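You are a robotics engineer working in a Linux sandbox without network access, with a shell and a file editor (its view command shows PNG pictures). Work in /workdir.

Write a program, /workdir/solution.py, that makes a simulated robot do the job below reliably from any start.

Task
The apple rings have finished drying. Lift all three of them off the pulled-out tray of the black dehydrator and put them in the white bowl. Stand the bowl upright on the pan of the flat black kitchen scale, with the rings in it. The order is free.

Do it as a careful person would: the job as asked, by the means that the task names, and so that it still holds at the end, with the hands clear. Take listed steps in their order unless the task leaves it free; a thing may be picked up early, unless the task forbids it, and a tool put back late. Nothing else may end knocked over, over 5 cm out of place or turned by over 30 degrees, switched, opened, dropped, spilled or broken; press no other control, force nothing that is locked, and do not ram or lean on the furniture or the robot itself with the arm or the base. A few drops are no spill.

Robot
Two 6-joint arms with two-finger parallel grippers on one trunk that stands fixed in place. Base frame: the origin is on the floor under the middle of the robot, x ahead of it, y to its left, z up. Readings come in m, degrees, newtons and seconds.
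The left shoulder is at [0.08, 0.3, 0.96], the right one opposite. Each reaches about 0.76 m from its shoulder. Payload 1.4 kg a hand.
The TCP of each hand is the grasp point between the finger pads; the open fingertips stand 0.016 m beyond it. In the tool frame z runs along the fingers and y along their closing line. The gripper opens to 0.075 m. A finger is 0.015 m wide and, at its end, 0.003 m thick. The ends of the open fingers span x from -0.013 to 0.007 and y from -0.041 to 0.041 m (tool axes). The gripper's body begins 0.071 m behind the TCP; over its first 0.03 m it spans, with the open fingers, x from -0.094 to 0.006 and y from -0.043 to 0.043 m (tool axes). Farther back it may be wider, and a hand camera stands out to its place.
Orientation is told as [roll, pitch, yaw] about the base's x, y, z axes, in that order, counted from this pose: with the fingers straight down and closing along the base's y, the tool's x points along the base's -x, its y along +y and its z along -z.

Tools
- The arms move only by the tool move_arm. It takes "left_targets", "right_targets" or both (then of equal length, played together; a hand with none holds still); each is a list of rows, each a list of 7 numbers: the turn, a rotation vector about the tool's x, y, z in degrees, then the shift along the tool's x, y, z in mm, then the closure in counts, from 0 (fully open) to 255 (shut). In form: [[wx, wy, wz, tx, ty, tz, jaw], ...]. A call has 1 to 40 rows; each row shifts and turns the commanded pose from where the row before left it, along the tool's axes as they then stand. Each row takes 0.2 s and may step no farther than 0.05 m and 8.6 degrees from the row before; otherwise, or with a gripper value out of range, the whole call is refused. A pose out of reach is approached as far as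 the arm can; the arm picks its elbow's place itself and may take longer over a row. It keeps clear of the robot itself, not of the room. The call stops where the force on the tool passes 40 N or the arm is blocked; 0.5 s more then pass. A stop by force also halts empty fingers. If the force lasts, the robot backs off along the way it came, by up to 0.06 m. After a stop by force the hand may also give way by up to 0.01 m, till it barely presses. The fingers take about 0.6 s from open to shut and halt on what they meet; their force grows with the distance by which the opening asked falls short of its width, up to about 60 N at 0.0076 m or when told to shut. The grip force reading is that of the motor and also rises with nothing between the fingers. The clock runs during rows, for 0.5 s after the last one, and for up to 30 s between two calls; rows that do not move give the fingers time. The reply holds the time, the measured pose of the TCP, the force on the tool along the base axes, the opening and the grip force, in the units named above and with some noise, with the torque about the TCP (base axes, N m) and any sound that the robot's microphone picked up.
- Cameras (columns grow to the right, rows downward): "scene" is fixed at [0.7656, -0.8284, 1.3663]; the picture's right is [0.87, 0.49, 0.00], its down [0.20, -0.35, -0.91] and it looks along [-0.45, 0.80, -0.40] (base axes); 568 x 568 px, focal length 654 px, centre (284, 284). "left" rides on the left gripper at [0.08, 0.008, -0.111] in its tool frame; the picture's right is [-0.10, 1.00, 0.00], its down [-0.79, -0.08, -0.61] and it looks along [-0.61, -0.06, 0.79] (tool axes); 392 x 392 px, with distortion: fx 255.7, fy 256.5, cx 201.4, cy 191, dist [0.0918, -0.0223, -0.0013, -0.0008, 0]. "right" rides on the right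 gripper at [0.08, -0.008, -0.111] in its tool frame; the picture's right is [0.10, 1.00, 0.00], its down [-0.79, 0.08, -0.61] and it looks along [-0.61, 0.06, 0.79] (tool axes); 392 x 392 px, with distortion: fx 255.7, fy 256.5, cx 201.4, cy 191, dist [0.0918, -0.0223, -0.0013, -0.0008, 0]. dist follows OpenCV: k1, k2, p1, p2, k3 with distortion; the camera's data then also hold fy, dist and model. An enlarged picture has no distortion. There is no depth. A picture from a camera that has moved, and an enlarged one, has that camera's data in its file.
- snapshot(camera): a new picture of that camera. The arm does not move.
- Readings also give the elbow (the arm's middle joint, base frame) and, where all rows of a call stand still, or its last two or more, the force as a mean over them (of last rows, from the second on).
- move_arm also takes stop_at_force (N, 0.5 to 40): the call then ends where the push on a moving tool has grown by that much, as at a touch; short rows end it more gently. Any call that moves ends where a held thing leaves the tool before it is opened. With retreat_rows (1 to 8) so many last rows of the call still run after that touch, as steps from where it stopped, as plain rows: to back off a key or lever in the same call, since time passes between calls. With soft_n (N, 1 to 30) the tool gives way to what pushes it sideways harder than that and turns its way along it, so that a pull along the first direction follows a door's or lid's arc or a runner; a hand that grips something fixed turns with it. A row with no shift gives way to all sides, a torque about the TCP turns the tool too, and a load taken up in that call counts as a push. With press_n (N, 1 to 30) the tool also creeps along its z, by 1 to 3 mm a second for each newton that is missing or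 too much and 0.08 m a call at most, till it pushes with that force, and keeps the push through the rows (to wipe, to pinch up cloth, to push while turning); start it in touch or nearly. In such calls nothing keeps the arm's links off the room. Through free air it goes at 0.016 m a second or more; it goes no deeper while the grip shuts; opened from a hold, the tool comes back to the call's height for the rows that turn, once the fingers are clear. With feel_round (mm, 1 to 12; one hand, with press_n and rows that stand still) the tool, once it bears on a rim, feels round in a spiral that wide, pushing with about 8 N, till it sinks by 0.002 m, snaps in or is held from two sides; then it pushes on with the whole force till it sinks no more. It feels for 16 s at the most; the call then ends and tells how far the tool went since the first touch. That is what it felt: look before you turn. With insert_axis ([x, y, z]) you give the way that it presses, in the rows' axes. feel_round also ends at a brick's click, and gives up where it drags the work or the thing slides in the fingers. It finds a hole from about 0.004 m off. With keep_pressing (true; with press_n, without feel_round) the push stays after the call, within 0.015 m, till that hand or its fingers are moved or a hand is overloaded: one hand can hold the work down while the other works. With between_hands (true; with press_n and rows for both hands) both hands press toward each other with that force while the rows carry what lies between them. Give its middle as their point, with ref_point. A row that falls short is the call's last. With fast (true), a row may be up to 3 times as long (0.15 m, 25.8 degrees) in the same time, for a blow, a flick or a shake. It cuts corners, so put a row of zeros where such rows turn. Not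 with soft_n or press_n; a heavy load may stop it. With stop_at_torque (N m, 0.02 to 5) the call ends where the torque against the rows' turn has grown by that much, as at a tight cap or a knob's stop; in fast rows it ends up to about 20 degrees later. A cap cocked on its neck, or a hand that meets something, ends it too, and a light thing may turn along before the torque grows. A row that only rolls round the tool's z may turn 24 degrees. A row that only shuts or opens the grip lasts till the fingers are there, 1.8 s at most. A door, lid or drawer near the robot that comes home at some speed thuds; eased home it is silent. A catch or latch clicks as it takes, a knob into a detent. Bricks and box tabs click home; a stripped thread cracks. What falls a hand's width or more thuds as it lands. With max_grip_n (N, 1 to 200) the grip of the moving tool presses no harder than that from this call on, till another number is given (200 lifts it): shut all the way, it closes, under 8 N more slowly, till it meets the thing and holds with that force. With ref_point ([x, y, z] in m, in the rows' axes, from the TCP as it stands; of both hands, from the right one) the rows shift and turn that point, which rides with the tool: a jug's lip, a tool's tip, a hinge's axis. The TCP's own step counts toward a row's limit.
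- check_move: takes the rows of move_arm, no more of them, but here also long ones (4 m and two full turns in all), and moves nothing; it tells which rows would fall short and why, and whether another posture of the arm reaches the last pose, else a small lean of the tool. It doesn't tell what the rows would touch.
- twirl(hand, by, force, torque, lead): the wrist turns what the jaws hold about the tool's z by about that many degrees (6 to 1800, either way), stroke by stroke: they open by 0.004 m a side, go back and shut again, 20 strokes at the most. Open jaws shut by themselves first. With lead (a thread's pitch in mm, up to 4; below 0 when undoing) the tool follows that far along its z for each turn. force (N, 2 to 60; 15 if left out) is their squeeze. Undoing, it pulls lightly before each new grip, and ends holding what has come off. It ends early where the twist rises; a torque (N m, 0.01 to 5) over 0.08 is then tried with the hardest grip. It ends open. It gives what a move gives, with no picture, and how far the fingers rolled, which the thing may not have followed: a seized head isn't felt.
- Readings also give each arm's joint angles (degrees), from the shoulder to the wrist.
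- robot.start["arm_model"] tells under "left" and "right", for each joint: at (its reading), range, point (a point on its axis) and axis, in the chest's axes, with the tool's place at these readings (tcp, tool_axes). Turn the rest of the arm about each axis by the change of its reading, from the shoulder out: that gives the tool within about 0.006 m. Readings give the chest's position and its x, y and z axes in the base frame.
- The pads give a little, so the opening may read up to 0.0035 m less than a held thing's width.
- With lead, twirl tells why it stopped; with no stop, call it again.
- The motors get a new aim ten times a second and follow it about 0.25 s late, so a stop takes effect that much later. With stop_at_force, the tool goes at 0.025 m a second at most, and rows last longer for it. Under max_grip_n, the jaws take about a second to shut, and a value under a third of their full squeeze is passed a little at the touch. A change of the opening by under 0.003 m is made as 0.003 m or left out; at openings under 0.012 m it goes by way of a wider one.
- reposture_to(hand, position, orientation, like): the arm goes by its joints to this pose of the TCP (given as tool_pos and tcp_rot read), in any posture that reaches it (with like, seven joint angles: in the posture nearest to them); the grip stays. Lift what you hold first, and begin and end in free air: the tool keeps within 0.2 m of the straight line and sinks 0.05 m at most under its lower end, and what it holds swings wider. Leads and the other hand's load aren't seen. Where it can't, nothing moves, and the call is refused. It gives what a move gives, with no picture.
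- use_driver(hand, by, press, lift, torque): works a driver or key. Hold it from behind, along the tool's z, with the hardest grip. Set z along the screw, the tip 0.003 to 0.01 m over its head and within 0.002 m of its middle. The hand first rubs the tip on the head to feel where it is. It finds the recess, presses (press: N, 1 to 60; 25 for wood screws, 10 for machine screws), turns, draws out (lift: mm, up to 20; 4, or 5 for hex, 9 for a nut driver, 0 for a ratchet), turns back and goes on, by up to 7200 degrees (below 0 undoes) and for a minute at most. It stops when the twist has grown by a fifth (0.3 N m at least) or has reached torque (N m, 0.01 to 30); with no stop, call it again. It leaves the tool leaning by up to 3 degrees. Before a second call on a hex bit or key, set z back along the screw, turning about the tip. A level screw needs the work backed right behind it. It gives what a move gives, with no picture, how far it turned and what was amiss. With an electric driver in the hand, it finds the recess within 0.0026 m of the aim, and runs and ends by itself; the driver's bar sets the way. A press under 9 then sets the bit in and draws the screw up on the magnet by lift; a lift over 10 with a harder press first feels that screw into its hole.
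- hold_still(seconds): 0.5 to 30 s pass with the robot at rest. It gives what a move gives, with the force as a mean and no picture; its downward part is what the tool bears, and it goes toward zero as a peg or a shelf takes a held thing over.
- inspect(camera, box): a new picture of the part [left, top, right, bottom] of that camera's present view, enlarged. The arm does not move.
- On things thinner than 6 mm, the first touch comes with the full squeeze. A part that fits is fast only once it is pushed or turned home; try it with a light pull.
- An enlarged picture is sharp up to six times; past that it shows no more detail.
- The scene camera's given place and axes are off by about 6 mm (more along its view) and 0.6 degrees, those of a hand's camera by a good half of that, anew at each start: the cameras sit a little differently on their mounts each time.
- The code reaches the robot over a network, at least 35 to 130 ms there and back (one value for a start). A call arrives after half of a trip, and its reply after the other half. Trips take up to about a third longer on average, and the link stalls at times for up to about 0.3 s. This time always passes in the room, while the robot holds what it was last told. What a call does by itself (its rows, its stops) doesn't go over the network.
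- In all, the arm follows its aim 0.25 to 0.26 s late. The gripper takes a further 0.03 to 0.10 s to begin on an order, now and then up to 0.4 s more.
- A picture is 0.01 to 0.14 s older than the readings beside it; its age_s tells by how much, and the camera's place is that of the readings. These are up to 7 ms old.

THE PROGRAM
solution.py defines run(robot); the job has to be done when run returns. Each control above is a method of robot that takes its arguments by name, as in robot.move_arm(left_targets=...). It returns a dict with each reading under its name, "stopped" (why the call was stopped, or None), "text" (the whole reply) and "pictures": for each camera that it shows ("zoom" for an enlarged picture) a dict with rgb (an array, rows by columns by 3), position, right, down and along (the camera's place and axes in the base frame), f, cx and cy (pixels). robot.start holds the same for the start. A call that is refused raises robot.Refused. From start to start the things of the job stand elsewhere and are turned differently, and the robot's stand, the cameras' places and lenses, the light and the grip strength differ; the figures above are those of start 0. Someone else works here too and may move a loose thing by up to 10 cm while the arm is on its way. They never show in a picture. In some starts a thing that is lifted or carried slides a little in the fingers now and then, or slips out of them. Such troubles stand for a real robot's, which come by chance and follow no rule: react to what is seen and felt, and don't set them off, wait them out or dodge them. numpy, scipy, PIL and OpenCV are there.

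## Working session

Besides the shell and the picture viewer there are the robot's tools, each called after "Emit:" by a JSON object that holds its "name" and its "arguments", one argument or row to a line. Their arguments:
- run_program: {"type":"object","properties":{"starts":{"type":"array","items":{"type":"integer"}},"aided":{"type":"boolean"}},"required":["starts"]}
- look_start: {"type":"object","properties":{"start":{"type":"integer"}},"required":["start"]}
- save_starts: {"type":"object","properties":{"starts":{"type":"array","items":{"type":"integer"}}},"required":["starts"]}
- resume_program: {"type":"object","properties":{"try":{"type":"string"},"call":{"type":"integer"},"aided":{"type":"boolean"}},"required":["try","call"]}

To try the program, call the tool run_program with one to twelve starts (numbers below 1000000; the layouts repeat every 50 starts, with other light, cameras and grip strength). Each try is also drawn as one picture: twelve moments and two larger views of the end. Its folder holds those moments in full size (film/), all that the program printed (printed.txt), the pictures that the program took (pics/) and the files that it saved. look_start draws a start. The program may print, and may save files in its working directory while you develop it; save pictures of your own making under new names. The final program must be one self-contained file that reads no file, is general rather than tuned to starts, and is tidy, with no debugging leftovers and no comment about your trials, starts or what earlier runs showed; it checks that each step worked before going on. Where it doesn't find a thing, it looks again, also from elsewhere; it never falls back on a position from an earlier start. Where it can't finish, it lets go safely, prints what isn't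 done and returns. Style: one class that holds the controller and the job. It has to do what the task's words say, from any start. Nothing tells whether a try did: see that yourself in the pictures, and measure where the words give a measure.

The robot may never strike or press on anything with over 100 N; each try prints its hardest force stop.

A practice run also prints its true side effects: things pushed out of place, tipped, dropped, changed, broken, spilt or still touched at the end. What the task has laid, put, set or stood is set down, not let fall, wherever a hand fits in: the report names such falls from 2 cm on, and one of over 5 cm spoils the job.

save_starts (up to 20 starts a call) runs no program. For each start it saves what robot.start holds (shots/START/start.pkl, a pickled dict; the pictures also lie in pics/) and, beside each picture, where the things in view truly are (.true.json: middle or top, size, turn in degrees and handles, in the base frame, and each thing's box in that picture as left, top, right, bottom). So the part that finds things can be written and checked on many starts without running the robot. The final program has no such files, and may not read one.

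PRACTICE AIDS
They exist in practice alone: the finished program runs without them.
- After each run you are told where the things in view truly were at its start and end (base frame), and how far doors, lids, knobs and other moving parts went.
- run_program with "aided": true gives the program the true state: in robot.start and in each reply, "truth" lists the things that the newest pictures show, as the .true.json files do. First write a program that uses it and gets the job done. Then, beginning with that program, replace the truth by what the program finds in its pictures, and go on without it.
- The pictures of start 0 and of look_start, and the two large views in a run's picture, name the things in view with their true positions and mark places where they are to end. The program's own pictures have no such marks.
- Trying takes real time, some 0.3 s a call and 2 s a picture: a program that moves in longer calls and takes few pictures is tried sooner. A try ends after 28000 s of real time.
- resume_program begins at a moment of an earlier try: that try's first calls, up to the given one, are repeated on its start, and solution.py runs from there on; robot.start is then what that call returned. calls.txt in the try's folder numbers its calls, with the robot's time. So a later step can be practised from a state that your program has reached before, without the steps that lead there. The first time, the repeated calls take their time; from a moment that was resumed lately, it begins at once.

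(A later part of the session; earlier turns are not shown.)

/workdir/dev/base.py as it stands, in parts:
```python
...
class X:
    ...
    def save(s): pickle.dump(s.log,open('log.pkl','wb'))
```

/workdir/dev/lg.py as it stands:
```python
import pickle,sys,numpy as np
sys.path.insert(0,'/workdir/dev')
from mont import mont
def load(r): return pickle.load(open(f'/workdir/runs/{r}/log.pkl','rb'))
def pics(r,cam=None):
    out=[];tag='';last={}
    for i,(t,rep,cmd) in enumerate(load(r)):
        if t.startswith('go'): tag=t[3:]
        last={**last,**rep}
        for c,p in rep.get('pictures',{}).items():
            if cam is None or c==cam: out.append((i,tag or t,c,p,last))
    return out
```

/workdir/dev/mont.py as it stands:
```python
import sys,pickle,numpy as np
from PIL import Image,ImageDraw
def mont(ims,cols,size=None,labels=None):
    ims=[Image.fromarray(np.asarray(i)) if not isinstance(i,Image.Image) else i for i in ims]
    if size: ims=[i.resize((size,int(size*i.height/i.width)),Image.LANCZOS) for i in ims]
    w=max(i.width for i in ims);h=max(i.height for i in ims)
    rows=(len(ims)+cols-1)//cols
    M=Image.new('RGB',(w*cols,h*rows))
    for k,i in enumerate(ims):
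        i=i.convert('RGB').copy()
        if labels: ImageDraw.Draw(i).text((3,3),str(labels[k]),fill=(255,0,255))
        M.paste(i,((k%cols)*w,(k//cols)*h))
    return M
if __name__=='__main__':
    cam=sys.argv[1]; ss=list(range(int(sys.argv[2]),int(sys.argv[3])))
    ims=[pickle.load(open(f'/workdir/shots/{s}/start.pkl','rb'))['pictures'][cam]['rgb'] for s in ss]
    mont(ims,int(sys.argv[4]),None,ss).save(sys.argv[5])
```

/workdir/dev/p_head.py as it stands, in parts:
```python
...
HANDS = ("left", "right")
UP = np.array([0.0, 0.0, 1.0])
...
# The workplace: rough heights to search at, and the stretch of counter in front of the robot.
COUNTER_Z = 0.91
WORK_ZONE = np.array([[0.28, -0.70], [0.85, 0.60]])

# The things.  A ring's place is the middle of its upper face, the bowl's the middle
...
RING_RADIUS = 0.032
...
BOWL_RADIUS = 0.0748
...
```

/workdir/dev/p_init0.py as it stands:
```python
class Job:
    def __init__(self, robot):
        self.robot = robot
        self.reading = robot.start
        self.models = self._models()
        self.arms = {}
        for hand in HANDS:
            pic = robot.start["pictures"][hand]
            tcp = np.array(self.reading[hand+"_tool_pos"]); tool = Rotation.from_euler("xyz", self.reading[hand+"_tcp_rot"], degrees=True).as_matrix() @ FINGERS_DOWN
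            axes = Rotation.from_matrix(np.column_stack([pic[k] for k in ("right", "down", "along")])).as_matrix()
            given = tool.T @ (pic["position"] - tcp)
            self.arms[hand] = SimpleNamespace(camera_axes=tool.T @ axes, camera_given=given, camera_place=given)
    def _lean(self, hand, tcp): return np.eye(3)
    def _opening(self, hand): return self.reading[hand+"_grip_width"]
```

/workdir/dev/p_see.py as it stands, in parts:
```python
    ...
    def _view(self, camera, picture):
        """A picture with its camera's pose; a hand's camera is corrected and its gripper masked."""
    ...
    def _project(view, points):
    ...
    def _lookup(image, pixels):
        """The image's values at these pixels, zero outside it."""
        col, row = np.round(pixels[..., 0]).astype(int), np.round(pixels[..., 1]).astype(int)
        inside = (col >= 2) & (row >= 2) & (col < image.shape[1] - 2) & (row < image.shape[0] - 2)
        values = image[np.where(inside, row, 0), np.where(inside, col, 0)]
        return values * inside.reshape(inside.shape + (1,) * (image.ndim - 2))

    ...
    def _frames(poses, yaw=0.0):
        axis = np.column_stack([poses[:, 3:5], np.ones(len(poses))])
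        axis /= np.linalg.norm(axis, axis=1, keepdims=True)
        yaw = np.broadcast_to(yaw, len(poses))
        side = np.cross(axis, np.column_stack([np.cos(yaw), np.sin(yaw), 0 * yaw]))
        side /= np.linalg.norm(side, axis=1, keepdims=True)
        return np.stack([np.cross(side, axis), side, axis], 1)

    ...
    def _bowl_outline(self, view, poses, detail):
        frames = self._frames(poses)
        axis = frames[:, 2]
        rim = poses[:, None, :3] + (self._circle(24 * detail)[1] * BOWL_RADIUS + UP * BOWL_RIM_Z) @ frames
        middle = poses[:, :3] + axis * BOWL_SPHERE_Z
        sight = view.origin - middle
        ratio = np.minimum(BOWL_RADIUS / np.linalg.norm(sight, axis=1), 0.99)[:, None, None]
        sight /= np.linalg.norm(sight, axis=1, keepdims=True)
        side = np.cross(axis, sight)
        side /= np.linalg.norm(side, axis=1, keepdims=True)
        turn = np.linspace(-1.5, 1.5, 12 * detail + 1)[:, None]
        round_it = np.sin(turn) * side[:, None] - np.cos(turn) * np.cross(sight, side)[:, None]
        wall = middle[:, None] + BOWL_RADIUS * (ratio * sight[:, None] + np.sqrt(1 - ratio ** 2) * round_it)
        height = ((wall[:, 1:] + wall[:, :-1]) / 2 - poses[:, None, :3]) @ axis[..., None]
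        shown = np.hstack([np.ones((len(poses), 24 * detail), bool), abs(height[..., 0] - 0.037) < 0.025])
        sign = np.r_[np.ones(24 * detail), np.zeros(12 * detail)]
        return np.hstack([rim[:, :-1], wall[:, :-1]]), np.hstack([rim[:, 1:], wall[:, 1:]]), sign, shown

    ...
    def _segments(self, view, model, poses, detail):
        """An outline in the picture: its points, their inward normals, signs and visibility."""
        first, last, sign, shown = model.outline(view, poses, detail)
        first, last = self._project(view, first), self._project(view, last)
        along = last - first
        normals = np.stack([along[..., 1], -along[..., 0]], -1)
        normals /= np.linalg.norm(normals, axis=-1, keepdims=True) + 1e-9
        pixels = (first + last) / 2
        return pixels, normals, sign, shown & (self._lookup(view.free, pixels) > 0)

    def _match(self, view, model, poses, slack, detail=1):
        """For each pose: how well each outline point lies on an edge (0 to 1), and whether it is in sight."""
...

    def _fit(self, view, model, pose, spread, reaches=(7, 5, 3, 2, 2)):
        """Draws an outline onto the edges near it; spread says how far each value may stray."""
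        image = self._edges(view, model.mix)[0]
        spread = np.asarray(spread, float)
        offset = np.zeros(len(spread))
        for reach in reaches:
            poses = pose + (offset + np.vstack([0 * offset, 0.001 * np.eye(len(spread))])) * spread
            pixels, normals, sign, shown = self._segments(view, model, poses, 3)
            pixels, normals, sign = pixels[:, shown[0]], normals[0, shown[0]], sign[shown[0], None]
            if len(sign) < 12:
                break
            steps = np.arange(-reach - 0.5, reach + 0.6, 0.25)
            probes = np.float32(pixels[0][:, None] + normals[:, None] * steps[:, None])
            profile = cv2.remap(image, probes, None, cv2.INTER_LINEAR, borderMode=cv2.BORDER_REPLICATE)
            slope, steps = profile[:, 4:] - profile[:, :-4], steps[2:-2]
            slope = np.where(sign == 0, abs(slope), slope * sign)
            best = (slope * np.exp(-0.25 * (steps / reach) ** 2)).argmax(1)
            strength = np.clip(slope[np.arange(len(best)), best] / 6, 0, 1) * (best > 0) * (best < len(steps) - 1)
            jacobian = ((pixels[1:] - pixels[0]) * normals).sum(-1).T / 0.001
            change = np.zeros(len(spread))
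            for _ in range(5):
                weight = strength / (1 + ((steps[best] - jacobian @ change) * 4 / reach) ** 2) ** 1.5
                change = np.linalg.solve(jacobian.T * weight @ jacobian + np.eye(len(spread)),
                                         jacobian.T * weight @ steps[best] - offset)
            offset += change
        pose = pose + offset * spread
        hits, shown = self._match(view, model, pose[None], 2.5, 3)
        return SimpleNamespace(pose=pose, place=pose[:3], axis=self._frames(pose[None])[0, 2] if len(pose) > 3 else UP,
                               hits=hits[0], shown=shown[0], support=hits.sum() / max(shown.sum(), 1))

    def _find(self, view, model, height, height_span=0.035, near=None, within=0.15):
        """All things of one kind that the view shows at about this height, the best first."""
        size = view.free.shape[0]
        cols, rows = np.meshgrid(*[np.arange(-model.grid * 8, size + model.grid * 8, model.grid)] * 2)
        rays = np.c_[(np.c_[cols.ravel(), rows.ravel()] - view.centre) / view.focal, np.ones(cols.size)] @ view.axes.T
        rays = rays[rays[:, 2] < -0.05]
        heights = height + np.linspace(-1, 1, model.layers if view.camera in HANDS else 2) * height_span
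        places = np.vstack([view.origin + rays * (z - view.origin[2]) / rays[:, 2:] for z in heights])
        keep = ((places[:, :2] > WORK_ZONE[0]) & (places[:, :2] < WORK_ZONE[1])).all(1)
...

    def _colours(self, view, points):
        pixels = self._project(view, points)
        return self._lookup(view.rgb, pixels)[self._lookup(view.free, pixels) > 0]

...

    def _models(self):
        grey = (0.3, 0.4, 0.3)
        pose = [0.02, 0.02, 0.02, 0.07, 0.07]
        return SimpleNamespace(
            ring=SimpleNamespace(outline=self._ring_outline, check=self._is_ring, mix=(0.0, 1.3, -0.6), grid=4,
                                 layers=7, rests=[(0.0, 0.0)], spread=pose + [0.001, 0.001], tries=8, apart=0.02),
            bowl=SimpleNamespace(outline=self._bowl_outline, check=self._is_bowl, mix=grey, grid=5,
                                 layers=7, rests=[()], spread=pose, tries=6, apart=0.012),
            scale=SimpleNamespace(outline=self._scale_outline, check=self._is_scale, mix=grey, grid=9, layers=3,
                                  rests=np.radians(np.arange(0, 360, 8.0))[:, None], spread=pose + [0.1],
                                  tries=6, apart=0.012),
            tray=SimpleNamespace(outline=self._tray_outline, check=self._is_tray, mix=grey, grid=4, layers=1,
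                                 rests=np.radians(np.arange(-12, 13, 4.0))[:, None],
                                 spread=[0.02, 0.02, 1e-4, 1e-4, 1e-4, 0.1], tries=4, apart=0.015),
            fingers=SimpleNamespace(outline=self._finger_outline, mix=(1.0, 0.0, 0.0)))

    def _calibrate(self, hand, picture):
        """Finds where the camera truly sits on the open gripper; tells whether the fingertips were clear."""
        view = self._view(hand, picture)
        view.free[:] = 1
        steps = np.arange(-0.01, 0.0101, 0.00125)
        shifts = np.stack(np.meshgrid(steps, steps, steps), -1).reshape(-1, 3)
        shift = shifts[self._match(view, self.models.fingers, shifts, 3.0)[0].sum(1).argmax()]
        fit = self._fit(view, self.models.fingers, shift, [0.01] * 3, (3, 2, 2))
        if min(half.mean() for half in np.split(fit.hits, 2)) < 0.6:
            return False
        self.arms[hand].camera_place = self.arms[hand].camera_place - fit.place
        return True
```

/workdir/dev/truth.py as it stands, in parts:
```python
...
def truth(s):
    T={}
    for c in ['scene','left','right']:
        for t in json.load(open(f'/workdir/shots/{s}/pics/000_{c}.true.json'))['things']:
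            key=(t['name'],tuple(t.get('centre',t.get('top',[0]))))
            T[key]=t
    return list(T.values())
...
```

View /workdir/dev/a.png

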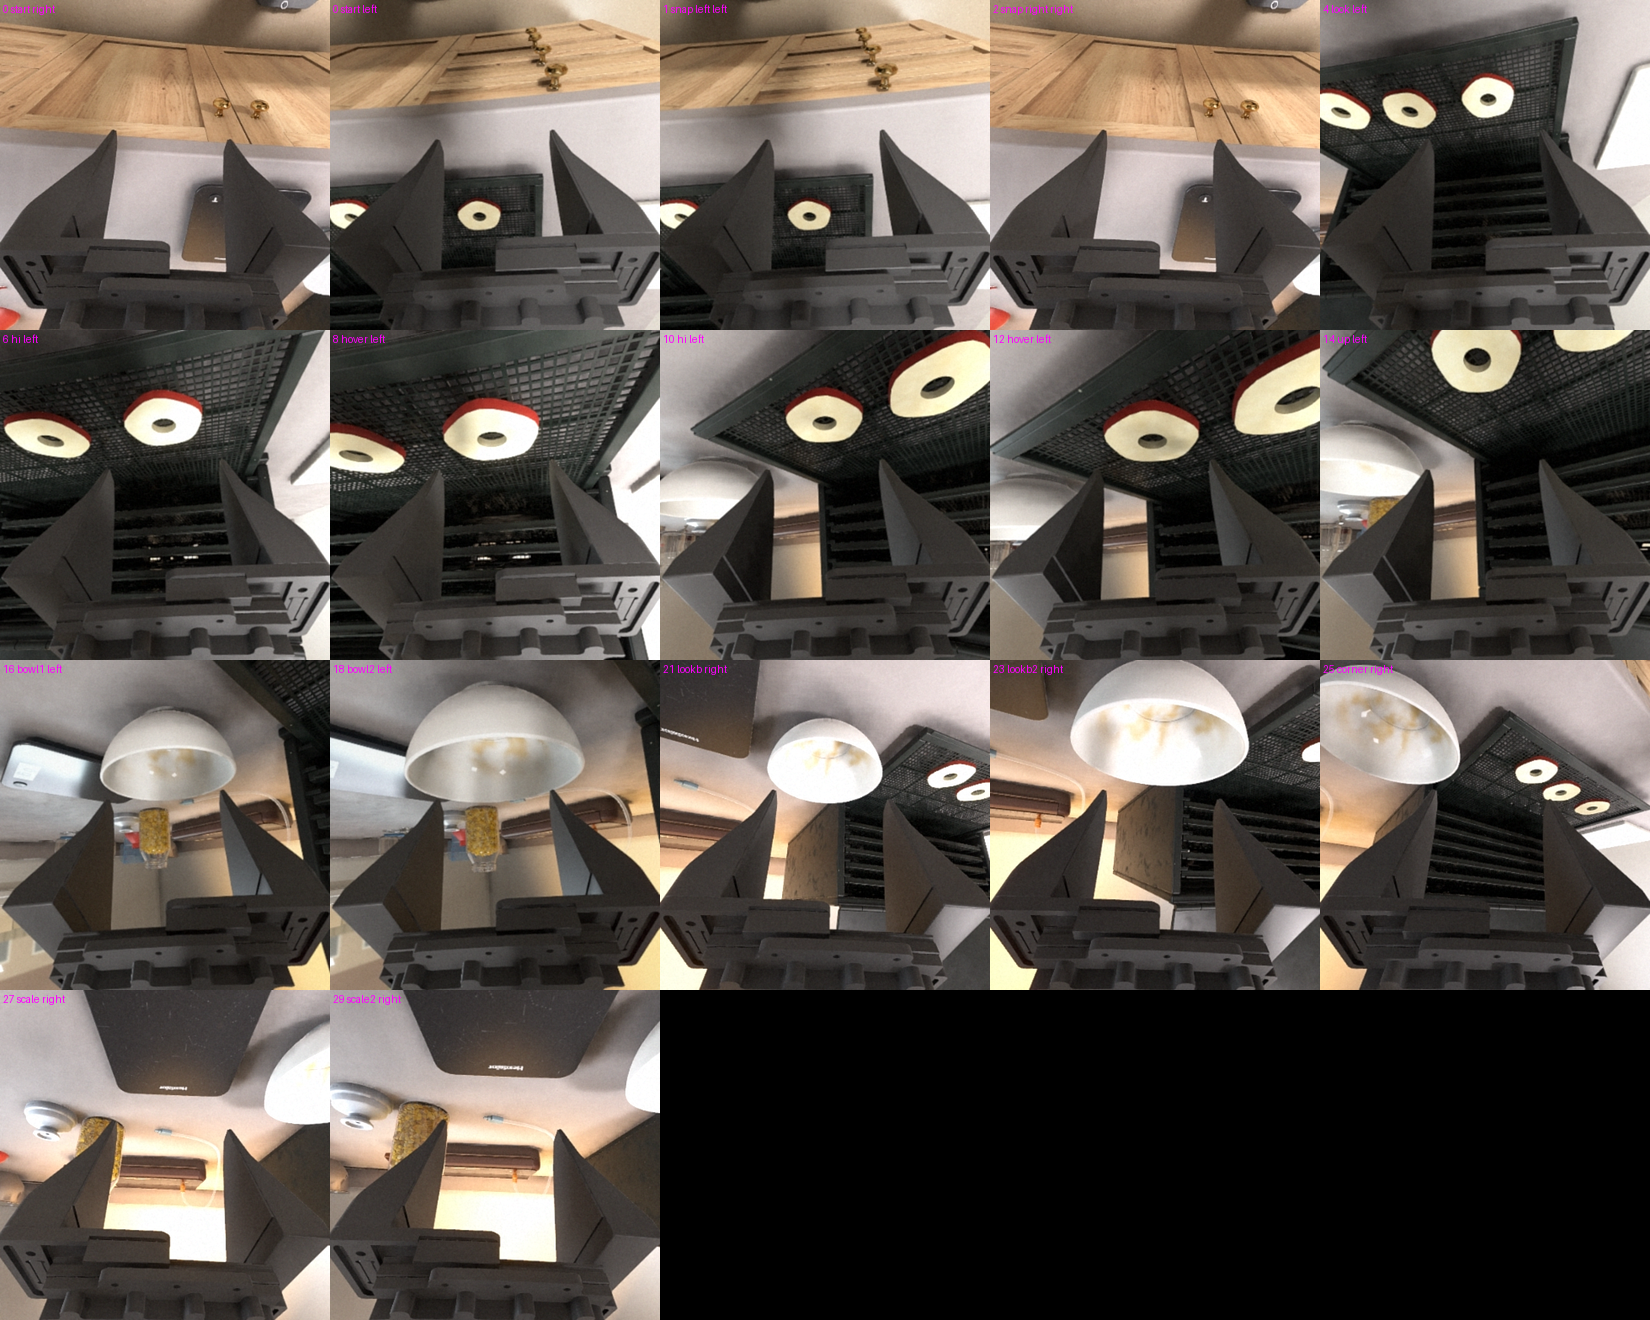

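```bash
cd /workdir/dev && sed -i 's/k3) ) +/k3)) +/' p_see.py && cat p_head.py p_init0.py p_see.py > see.py && cat > t_hand.py <<'E'
import sys,time; sys.path.insert(0,'/workdir/dev')
from lg import *; from see import *
np.set_printoptions(precision=0,suppress=True,linewidth=170)
for r in sys.argv[1:]:
    L=load(r); st=L[0][1]; J=Job(SimpleNamespace(start=st))
    ok=[J._calibrate(h,st['pictures'][h]) for h in HANDS]
    print(r,ok)
    for i,tag,c,p,last in pics(r):
        if c not in HANDS or i<3: continue
        J.reading=last; v=J._view(c,p); T=last['truth']
        o=f'  {i} {tag} {c[0]}'
        for m,z,n in (('ring',.934,'apple ring'),('bowl',.91,'used dish'),('scale',.928,'kitchen scale')):
            t=time.time(); F=J._find(v,getattr(J.models,m),z); C=np.array([t['centre'] for t in T if t['name']==n and 'centre' in t]).reshape(-1,3)
            o+=f' | {m}[{len(C)}] '+' '.join('%.0f,%+.0f(%.2f)'%(np.linalg.norm(C[:,:2]-f.place[:2],axis=1).min()*1000 if len(C) else -1,(f.place[2]-z)*1000,f.support) for f in F)+' %.1fs'%(time.time()-t)
        print(o)
E
python3 t_hand.py 004_start0 004_start3 004_start13
```

```text
004_start0 [True, True]
  4 look l | ring[3] 3,+2(0.97) 1,+1(0.97) 4,-1(0.97) 20,+14(0.97) 0.3s | bowl[1]  0.3s | scale[1] 687,-29(0.59) 1.9s
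  6 hi l | ring[3] 6,-1(0.97) 4,+2(0.97) 0.2s | bowl[1]  0.3s | scale[1]  2.0s
  8 hover l | ring[3]  0.3s | bowl[1]  0.3s | scale[1]  2.0s
  10 hi l | ring[3] 6,+1(0.97) 3,+3(0.96) 0.2s | bowl[1]  0.2s | scale[1]  1.8s
  12 hover l | ring[3] 17,+12(0.62) 0.2s | bowl[1]  0.2s | scale[1] 364,+27(0.60) 1.8s
  14 up l | ring[3]  0.2s | bowl[1]  0.2s | scale[1]  2.0s
  16 bowl1 l | ring[3]  0.2s | bowl[1] 6,+7(0.93) 418,+32(0.60) 367,+36(0.60) 586,-21(0.56) 0.2s | scale[1]  1.7s
  18 bowl2 l | ring[3]  0.2s | bowl[1] 350,+33(0.58) 0.3s | scale[1] 319,+44(0.59) 1.5s
  21 lookb r | ring[3] 13,-0(0.98) 48,-32(0.96) 26,-22(0.98) 6,-12(0.98) 15,-2(0.98) 0.2s | bowl[1] 3,-2(0.88) 0.3s | scale[1]  1.7s
  23 lookb2 r | ring[3]  0.2s | bowl[1] 2,-1(0.93) 0.2s | scale[1]  1.5s
  25 corner r | ring[3] 11,-1(0.99) 14,-3(0.98) 10,+1(0.98) 0.3s | bowl[1] 2,-0(0.89) 0.3s | scale[1]  1.7s
  27 scale r | ring[3]  0.2s | bowl[1] 360,+40(0.57) 353,+42(0.55) 0.3s | scale[1]  1.9s
  29 scale2 r | ring[3]  0.2s | bowl[1] 383,+27(0.64) 358,+33(0.64) 0.2s | scale[1] 299,+33(0.56) 1.6s
004_start3 [True, True]
  3 up l | ring[3]  0.3s | bowl[1]  0.3s | scale[1]  1.7s
  4 up r | ring[3]  0.3s | bowl[1]  0.3s | scale[1]  1.9s
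  6 look l | ring[3] 7,-0(0.98) 3,-3(0.98) 2,-2(0.97) 32,+28(0.63) 0.3s | bowl[1]  0.3s | scale[1]  1.9s
  8 hi l | ring[3] 5,-1(0.98) 22,+12(0.81) 0.2s | bowl[1]  0.3s | scale[1] 675,-1(0.56) 2.0s
  10 hover l | ring[3] 0,-0(0.98) 0.2s | bowl[1]  0.2s | scale[1] 581,+37(0.70) 2.0s
  12 hi l | ring[3] 5,-1(0.97) 0.2s | bowl[1]  0.3s | scale[1]  2.1s
  14 hover l | ring[3] 2,-1(0.97) 0.3s | bowl[1]  0.3s | scale[1] 490,+32(0.58) 2.0s
  16 hi l | ring[3] 3,-2(0.97) 4,-1(0.97) 0.2s | bowl[1]  0.3s | scale[1]  1.9s
  18 hover l | ring[3] 4,-2(0.97) 0.3s | bowl[1]  0.3s | scale[1]  2.1s
  20 up l | ring[3]  0.2s | bowl[1]  0.3s | scale[1] 505,+6(0.63) 482,+1(0.62) 2.0s
  22 bowl1 l | ring[3]  0.2s | bowl[1] 2,+2(0.74) 435,+13(0.57) 385,+18(0.60) 0.3s | scale[1] 310,+40(0.63) 222,+36(0.58) 1.7s
  24 bowl2 l | ring[3]  0.2s | bowl[1] 441,+9(0.68) 0.3s | scale[1]  1.6s
  27 lookb r | ring[3] 20,-11(0.98) 26,-24(0.98) 27,-16(0.98) 0.2s | bowl[1] 16,+7(0.65) 0.3s | scale[1]  1.8s
  29 lookb2 r | ring[3] 17,-21(0.97) 17,-14(0.96) 22,-26(0.95) 42,-20(0.93) 25,-3(0.87) 0.2s | bowl[1] 13,-1(0.87) 0.2s | scale[1]  1.6s
  31 corner r | ring[3] 16,-7(0.98) 12,-1(0.98) 0.3s | bowl[1]  0.3s | scale[1]  1.9s
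  33 scale r | ring[3]  0.3s | bowl[1] 420,+38(0.60) 0.2s | scale[1]  1.9s
  35 scale2 r | ring[3]  0.2s | bowl[1]  0.2s | scale[1]  1.6s
004_start13 [True, True]
  3 up l | ring[3]  0.3s | bowl[1]  0.3s | scale[1]  1.8s
  4 up r | ring[3]  0.3s | bowl[1]  0.3s | scale[1]  2.0s
  6 look l | ring[3] 12,-12(0.98) 11,-16(0.98) 30,+14(0.66) 44,+21(0.64) 0.2s | bowl[1]  0.3s | scale[1]  1.9s
  8 hi l | ring[3] 4,-16(0.98) 3,-12(0.97) 0.2s | bowl[1]  0.2s | scale[1] 459,-39(0.56) 1.6s
  10 hover l | ring[3] 2,-11(0.99) 0.2s | bowl[1]  0.2s | scale[1]  1.7s
  12 hi l | ring[3] 4,-14(0.99) 6,-8(0.99) 0.2s | bowl[1]  0.2s | scale[1]  1.7s
  14 hover l | ring[3] 3,-12(0.99) 2,-8(0.97) 0.2s | bowl[1]  0.3s | scale[1]  1.8s
  16 up l | ring[3]  0.2s | bowl[1]  0.2s | scale[1]  1.5s
  18 bowl1 l | ring[3]  0.2s | bowl[1] 323,-27(0.57) 259,-18(0.56) 0.2s | scale[1] 197,+34(0.62) 215,+3(0.58) 1.6s
  20 bowl2 l | ring[3]  0.2s | bowl[1] 244,-11(0.69) 13,-13(0.68) 0.2s | scale[1] 242,+31(0.59) 222,+30(0.57) 1.5s
  23 lookb r | ring[3] 12,+30(0.97) 0.2s | bowl[1] 16,+20(0.80) 0.2s | scale[1]  1.7s
  25 lookb2 r | ring[3]  0.2s | bowl[1] 9,+11(0.76) 0.3s | scale[1]  1.7s
  27 corner r | ring[3] 18,+35(0.97) 49,+8(0.95) 19,+34(0.98) 13,+26(0.97) 0.2s | bowl[1]  0.3s | scale[1]  2.0s
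  29 scale r | ring[3]  0.3s | bowl[1]  0.3s | scale[1] 10,+5(0.91) 2.2s
  31 scale2 r | ring[3]  0.2s | bowl[1]  0.2s | scale[1]  1.9s
```

```bash
cd /workdir/dev && cat > /tmp/m.py <<'E'
import sys; sys.path.insert(0,'/workdir/dev')
from lg import *
P=[]
for s in (3,10,13,19,12):
    P+=[(s,)+p for p in pics(f'004_start{s}') if p[1] in('bowl1','bowl2','lookb','lookb2','corner','scale') and p[2]!='scene']
mont([p[4]['rgb'] for p in P],6,300,[f'{p[0]} {p[1]} {p[2]}' for p in P]).save('a.png')
E
python3 /tmp/m.py
```

```text
(no output)
```

View /workdir/dev/a.png

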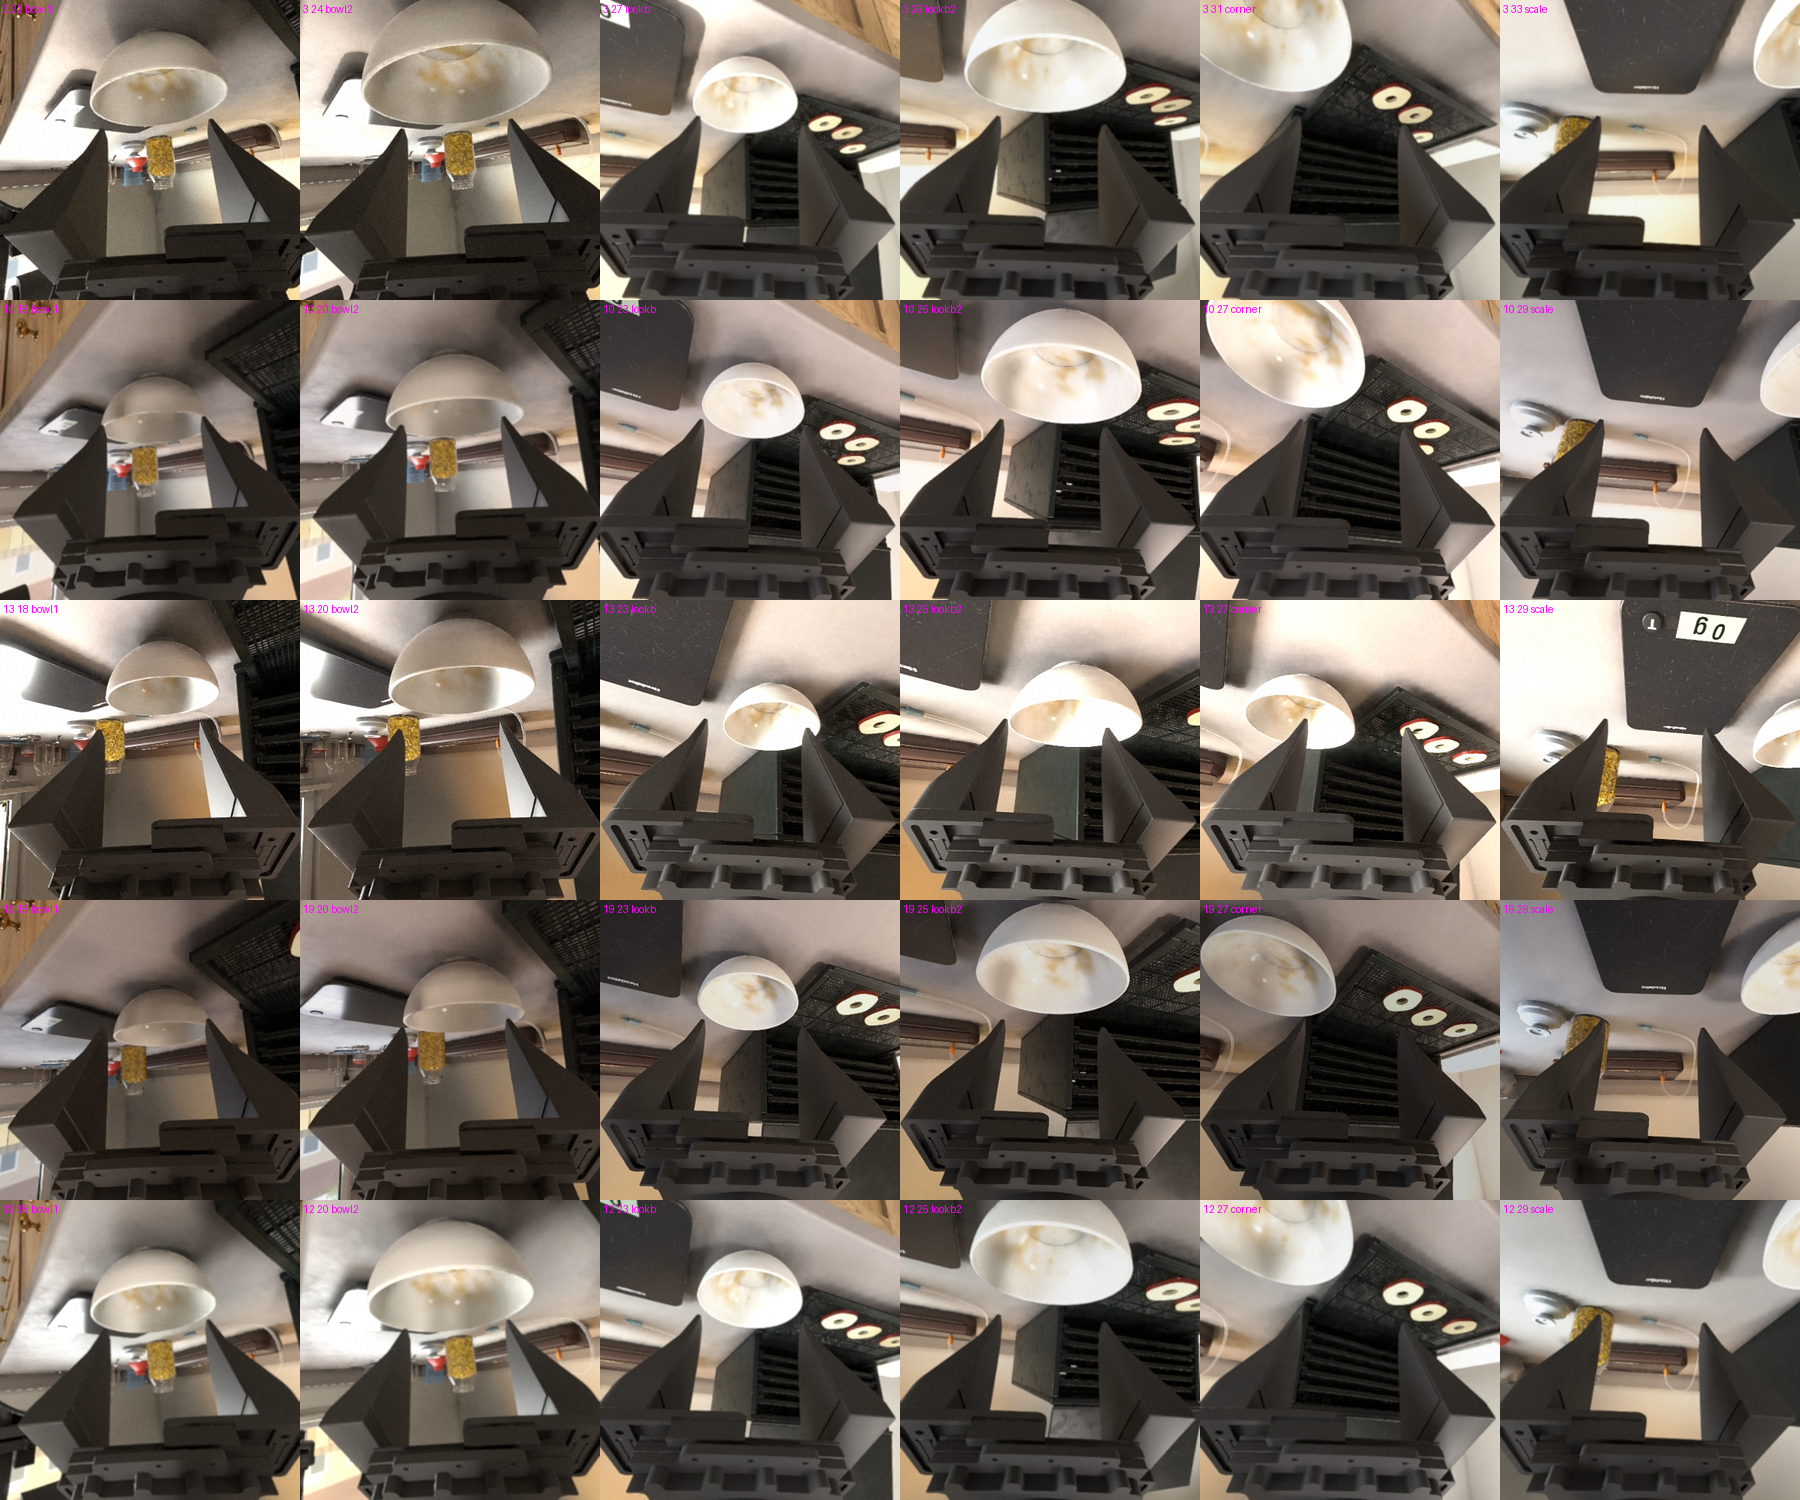

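```bash
cd /workdir/dev && python3 - <<'E'
import re
s=open('p_see.py').read()
a=s.index('    def _find(self'); b=s.index('    def _colours')
s=s[:a]+'''    def _guesses(self, view, model, height, near, within):
        """Poses that cover the view at about this height, each with the pixels it may be off by."""
        poses, slacks = [], []
        size, farthest = view.free.shape[0], 0.6 if view.camera in HANDS else 2.0
        for distance in np.exp(np.arange(np.log(0.08), np.log(farthest), model.step / model.radius)):
            slack = max(model.step * view.focal[0] / distance, 3.0)
            margin = 0.5 * model.radius * view.focal[0] / distance
            pixels = np.stack(np.meshgrid(*[np.arange(-margin, size + margin, slack)] * 2), -1).reshape(-1, 2)
            rays = np.c_[(pixels - view.centre) / view.focal, np.ones(len(pixels))] @ view.axes.T
            places = view.origin + distance * rays / np.linalg.norm(rays, axis=1, keepdims=True)
            keep = (abs(places[:, 2] - height) < HEIGHT_DOUBT) & (view.origin[2] - places[:, 2] > 0.24 * distance)
            keep &= ((places[:, :2] > WORK_ZONE[0]) & (places[:, :2] < WORK_ZONE[1])).all(1)
            if near is not None:
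                keep &= np.linalg.norm(places[:, :2] - near[:2], axis=1) < within
            for rest in model.rests:
                poses.append(np.c_[places[keep], np.tile([0.0, 0.0, *rest], (keep.sum(), 1))])
                slacks.append(np.full((keep.sum(), 1), slack))
        return np.vstack(poses), np.vstack(slacks)

    def _find(self, view, model, height, near=None, within=0.15):
        """All things of one kind that the view shows at about this height, the clearest first."""
        poses, slacks = self._guesses(view, model, height, near, within)
        scores = np.zeros(len(poses))
        for first in range(0, len(poses), 4000):
            part = slice(first, first + 4000)
            hits, shown = self._match(view, model, poses[part], slacks[part])
            scores[part] = hits.sum(1) / np.maximum(shown.sum(1), 0.7 * shown.shape[1])
        fits = []
        while len(fits) < model.tries and scores.max(initial=0) > 0.3:
            best = scores.argmax()
            scores[self._beside(view, poses[:, :3], poses[best, :3]) < 2.5 * model.step] = 0
            slack = slacks[best, 0]
            fits.append(self._fit(view, model, poses[best], model.spread, (1.5 * slack, slack, 3, 2, 2)))
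        found = []
        for fit in sorted(fits, key=lambda fit: -fit.support):
            fresh = all(self._beside(view, fit.place, other.place) > 0.5 * model.radius for other in found)
            if fresh and abs(fit.place[2] - height) < HEIGHT_DOUBT + 0.02 and model.check(view, fit):
                found.append(fit)
        return found

    @staticmethod
    def _beside(view, places, other):
        """How far these places lie beside the line of sight to the other one."""
        sight = (other - view.origin) / np.linalg.norm(other - view.origin)
        return np.linalg.norm(np.cross(places - other, sight), axis=-1)

'''+s[b:]
s=s.replace('''        hits, shown = self._match(view, model, pose[None], 2.5, 3)
        return SimpleNamespace(pose=pose, place=pose[:3], axis=self._frames(pose[None])[0, 2] if len(pose) > 3 else UP,
                               hits=hits[0], shown=shown[0], support=hits.sum() / max(shown.sum(), 1))''','''        hits, shown = self._match(view, model, pose[None], 2.0, 3)
        return SimpleNamespace(pose=pose, place=pose[:3], axis=self._frames(pose[None])[0, 2] if len(pose) > 3 else UP,
                               hits=hits[0], shown=shown[0], support=hits.sum() / max(shown.sum(), 0.6 * shown.size))''')
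s=s.replace('''        sign = np.r_[np.ones(24 * detail), np.zeros(12 * detail)]
        return np.hstack([rim[:, :-1], wall[:, :-1]])''','''        near_rim = ((rim[:, 1:] - middle[:, None]) * sight[:, None]).sum(-1) > 0.02
        sign = np.hstack([near_rim, np.zeros((len(poses), 12 * detail))])
        return np.hstack([rim[:, :-1], wall[:, :-1]])''')
s=s.replace("return pixels, normals, sign, shown & (self._lookup(view.free, pixels) > 0)","return pixels, normals, np.broadcast_to(sign, pixels.shape[:2]), shown & (self._lookup(view.free, pixels) > 0)")
s=s.replace("sign[shown[0], None]","sign[0, shown[0], None]")
s=s.replace("def _fit(self, view, model, pose, spread, reaches=(7, 5, 3, 2, 2)):","def _fit(self, view, model, pose, spread, reaches):")
a=s.index('    def _models'); b=s.index('    def _calibrate')
s=s[:a]+'''    def _models(self):
        """For each kind of thing: its outline, its test, the colour mix that shows it, and how to search."""
        grey = (0.3, 0.4, 0.3)
        pose = [0.02, 0.02, 0.02, 0.07, 0.07]
        return SimpleNamespace(
            ring=SimpleNamespace(outline=self._ring_outline, check=self._is_ring, mix=(0.0, 1.3, -0.6),
                                 radius=RING_RADIUS, step=0.003, rests=[(0.0, 0.0)],
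                                 spread=pose + [0.001, 0.001], tries=14),
            bowl=SimpleNamespace(outline=self._bowl_outline, check=self._is_bowl, mix=grey,
                                 radius=BOWL_RADIUS, step=0.004, rests=[()], spread=pose, tries=8),
            scale=SimpleNamespace(outline=self._scale_outline, check=self._is_scale, mix=grey, radius=0.12, step=0.01,
                                  rests=np.radians(np.arange(0, 360, 7.5))[:, None], spread=pose + [0.1], tries=6),
            tray=SimpleNamespace(outline=self._tray_outline, check=self._is_tray, mix=grey, radius=0.06, step=0.005,
                                 rests=np.radians(np.arange(-12, 13, 4.0))[:, None],
                                 spread=[0.02, 0.02, 1e-4, 1e-4, 1e-4, 0.1], tries=4),
            fingers=SimpleNamespace(outline=self._finger_outline, mix=(1.0, 0.0, 0.0)))

'''+s[b:]
open('p_see.py','w').write(s)
h=open('p_head.py').read()
h=h.replace("COUNTER_Z = 0.91\n","COUNTER_Z = 0.91\nHEIGHT_DOUBT = 0.03\n")
open('p_head.py','w').write(h)
E
cat p_head.py p_init0.py p_see.py > see.py
cat > t_b.py <<'E'
import sys,time; sys.path.insert(0,'/workdir/dev')
from lg import *; from see import *; from truth import truth
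def draw(J,v,model,fits,im=None):
    im=np.ascontiguousarray(v.rgb.astype(np.uint8)) if im is None else im
    for f in fits:
        px,n,sg,sh=J._segments(v,model,f.pose[None],3)
        for p,h,s in zip(px[0],f.hits,sh[0]):
            if s: cv2.circle(im,tuple(np.round(p).astype(int).tolist()),1,(0,200,0) if h>.4 else (255,0,0),-1)
    return im
def data(cams):
    if 'scene' in cams:
      for s in range(40):
        st=pickle.load(open(f'/workdir/shots/{s}/start.pkl','rb')); J=Job(SimpleNamespace(start=st))
        yield f'S{s}',J,J._view('scene',st['pictures']['scene']),truth(s)
    if 'hand' in cams:
      for r in ['004_start%d'%s for s in (0,3,10,13,19,12)]+['006_start12']:
        L=load(r); st=L[0][1]; J=Job(SimpleNamespace(start=st)); [J._calibrate(h,st['pictures'][h]) for h in HANDS]
        for i,tag,c,p,last in pics(r):
            if c not in HANDS or i<3: continue
            J.reading=last; yield f'{r[2]}.{r[9:]}.{i}{tag}',J,J._view(c,p),last['truth']
if __name__=='__main__':
  m=sys.argv[1]; z,n={'ring':(.934,'apple ring'),'bowl':(.91,'used dish'),'scale':(.928,'kitchen scale')}[m]
  ims=[];lab=[];tp=[];fp=[];tt=[]
  for name,J,v,T in data(sys.argv[2]):
    model=getattr(J.models,m); C=np.array([t['centre'] for t in T if t['name']==n and 'centre' in t]).reshape(-1,3)
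    if len(C): C[:,2]+={'ring':.003,'bowl':-.034,'scale':.009}[m]
    t=time.time(); F=J._find(v,model,z); tt.append(time.time()-t)
    px=J._project(v,C+[0,0,.05*(m=='bowl')]) if len(C) else np.zeros((0,2)); exp=int((J._lookup(v.free,px)>0).sum())
    err=[J._beside(v,C,f.place).min() if len(C) else 1 for f in F]; good=sum(e<.035 for e in err)
    for e,f in zip(err,F): (tp if e<.035 else fp).append(round(f.support,2))
    if good<exp or good<len(F) or len(F)>len(C):
        print(name,'exp',exp,' '.join('%.0f(%.2f)'%(e*1000,f.support) for e,f in zip(err,F)))
        if not F:
            ck=model.check; model.check=lambda *a:True; F=J._find(v,model,z)[:1]; model.check=ck
        ims.append(draw(J,v,model,F)); lab.append(name+' '+' '.join('%.2f'%f.support for f in F))
  print('tp',len(tp),np.sort(tp)[:25],'fp',np.sort(fp),'t',np.mean(tt),np.max(tt))
  if ims: mont(ims[:20],5,340,lab).save('a.png')
E
(python3 t_b.py bowl scene > /tmp/o1; cp a.png b.png; python3 t_b.py bowl hand > /tmp/o2) ; cat /tmp/o1 /tmp/o2
```

```text
tp 40 [0.71 0.73 0.73 0.74 0.76 0.77 0.77 0.77 0.78 0.79 0.79 0.79 0.79 0.79
 0.8  0.8  0.8  0.81 0.81 0.81 0.81 0.81 0.82 0.82 0.82] fp [] t 0.5385674834251404 0.6845619678497314
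4.0.10hi exp 1 
4.0.12hover exp 1 
4.0.14up exp 1 
4.3.31corner exp 1 
4.10.25lookb2 exp 1 13(0.92) 121(0.56)
4.13.12hi exp 1 
4.13.14hover exp 1 
4.13.16up exp 1 
4.13.18bowl1 exp 1 23(0.85) 71(0.57)
4.13.20bowl2 exp 1 
4.19.12hi exp 1 
4.19.14hover exp 1 
4.19.16up exp 1 
4.19.18bowl1 exp 1 6(0.77) 65(0.61)
4.19.20bowl2 exp 1 65(0.62) 7(0.58)
4.12.27corner exp 1 
tp 38 [0.56999999 0.58       0.63999999 0.64999998 0.67       0.67
 0.67       0.67000002 0.68000001 0.69       0.69       0.69
 0.7        0.71       0.76       0.77       0.78       0.8
 0.80000001 0.80000001 0.83       0.84       0.85       0.85
 0.86      ] fp [0.56 0.57 0.61 0.62] t 0.5117100898665611 0.6715714931488037
```

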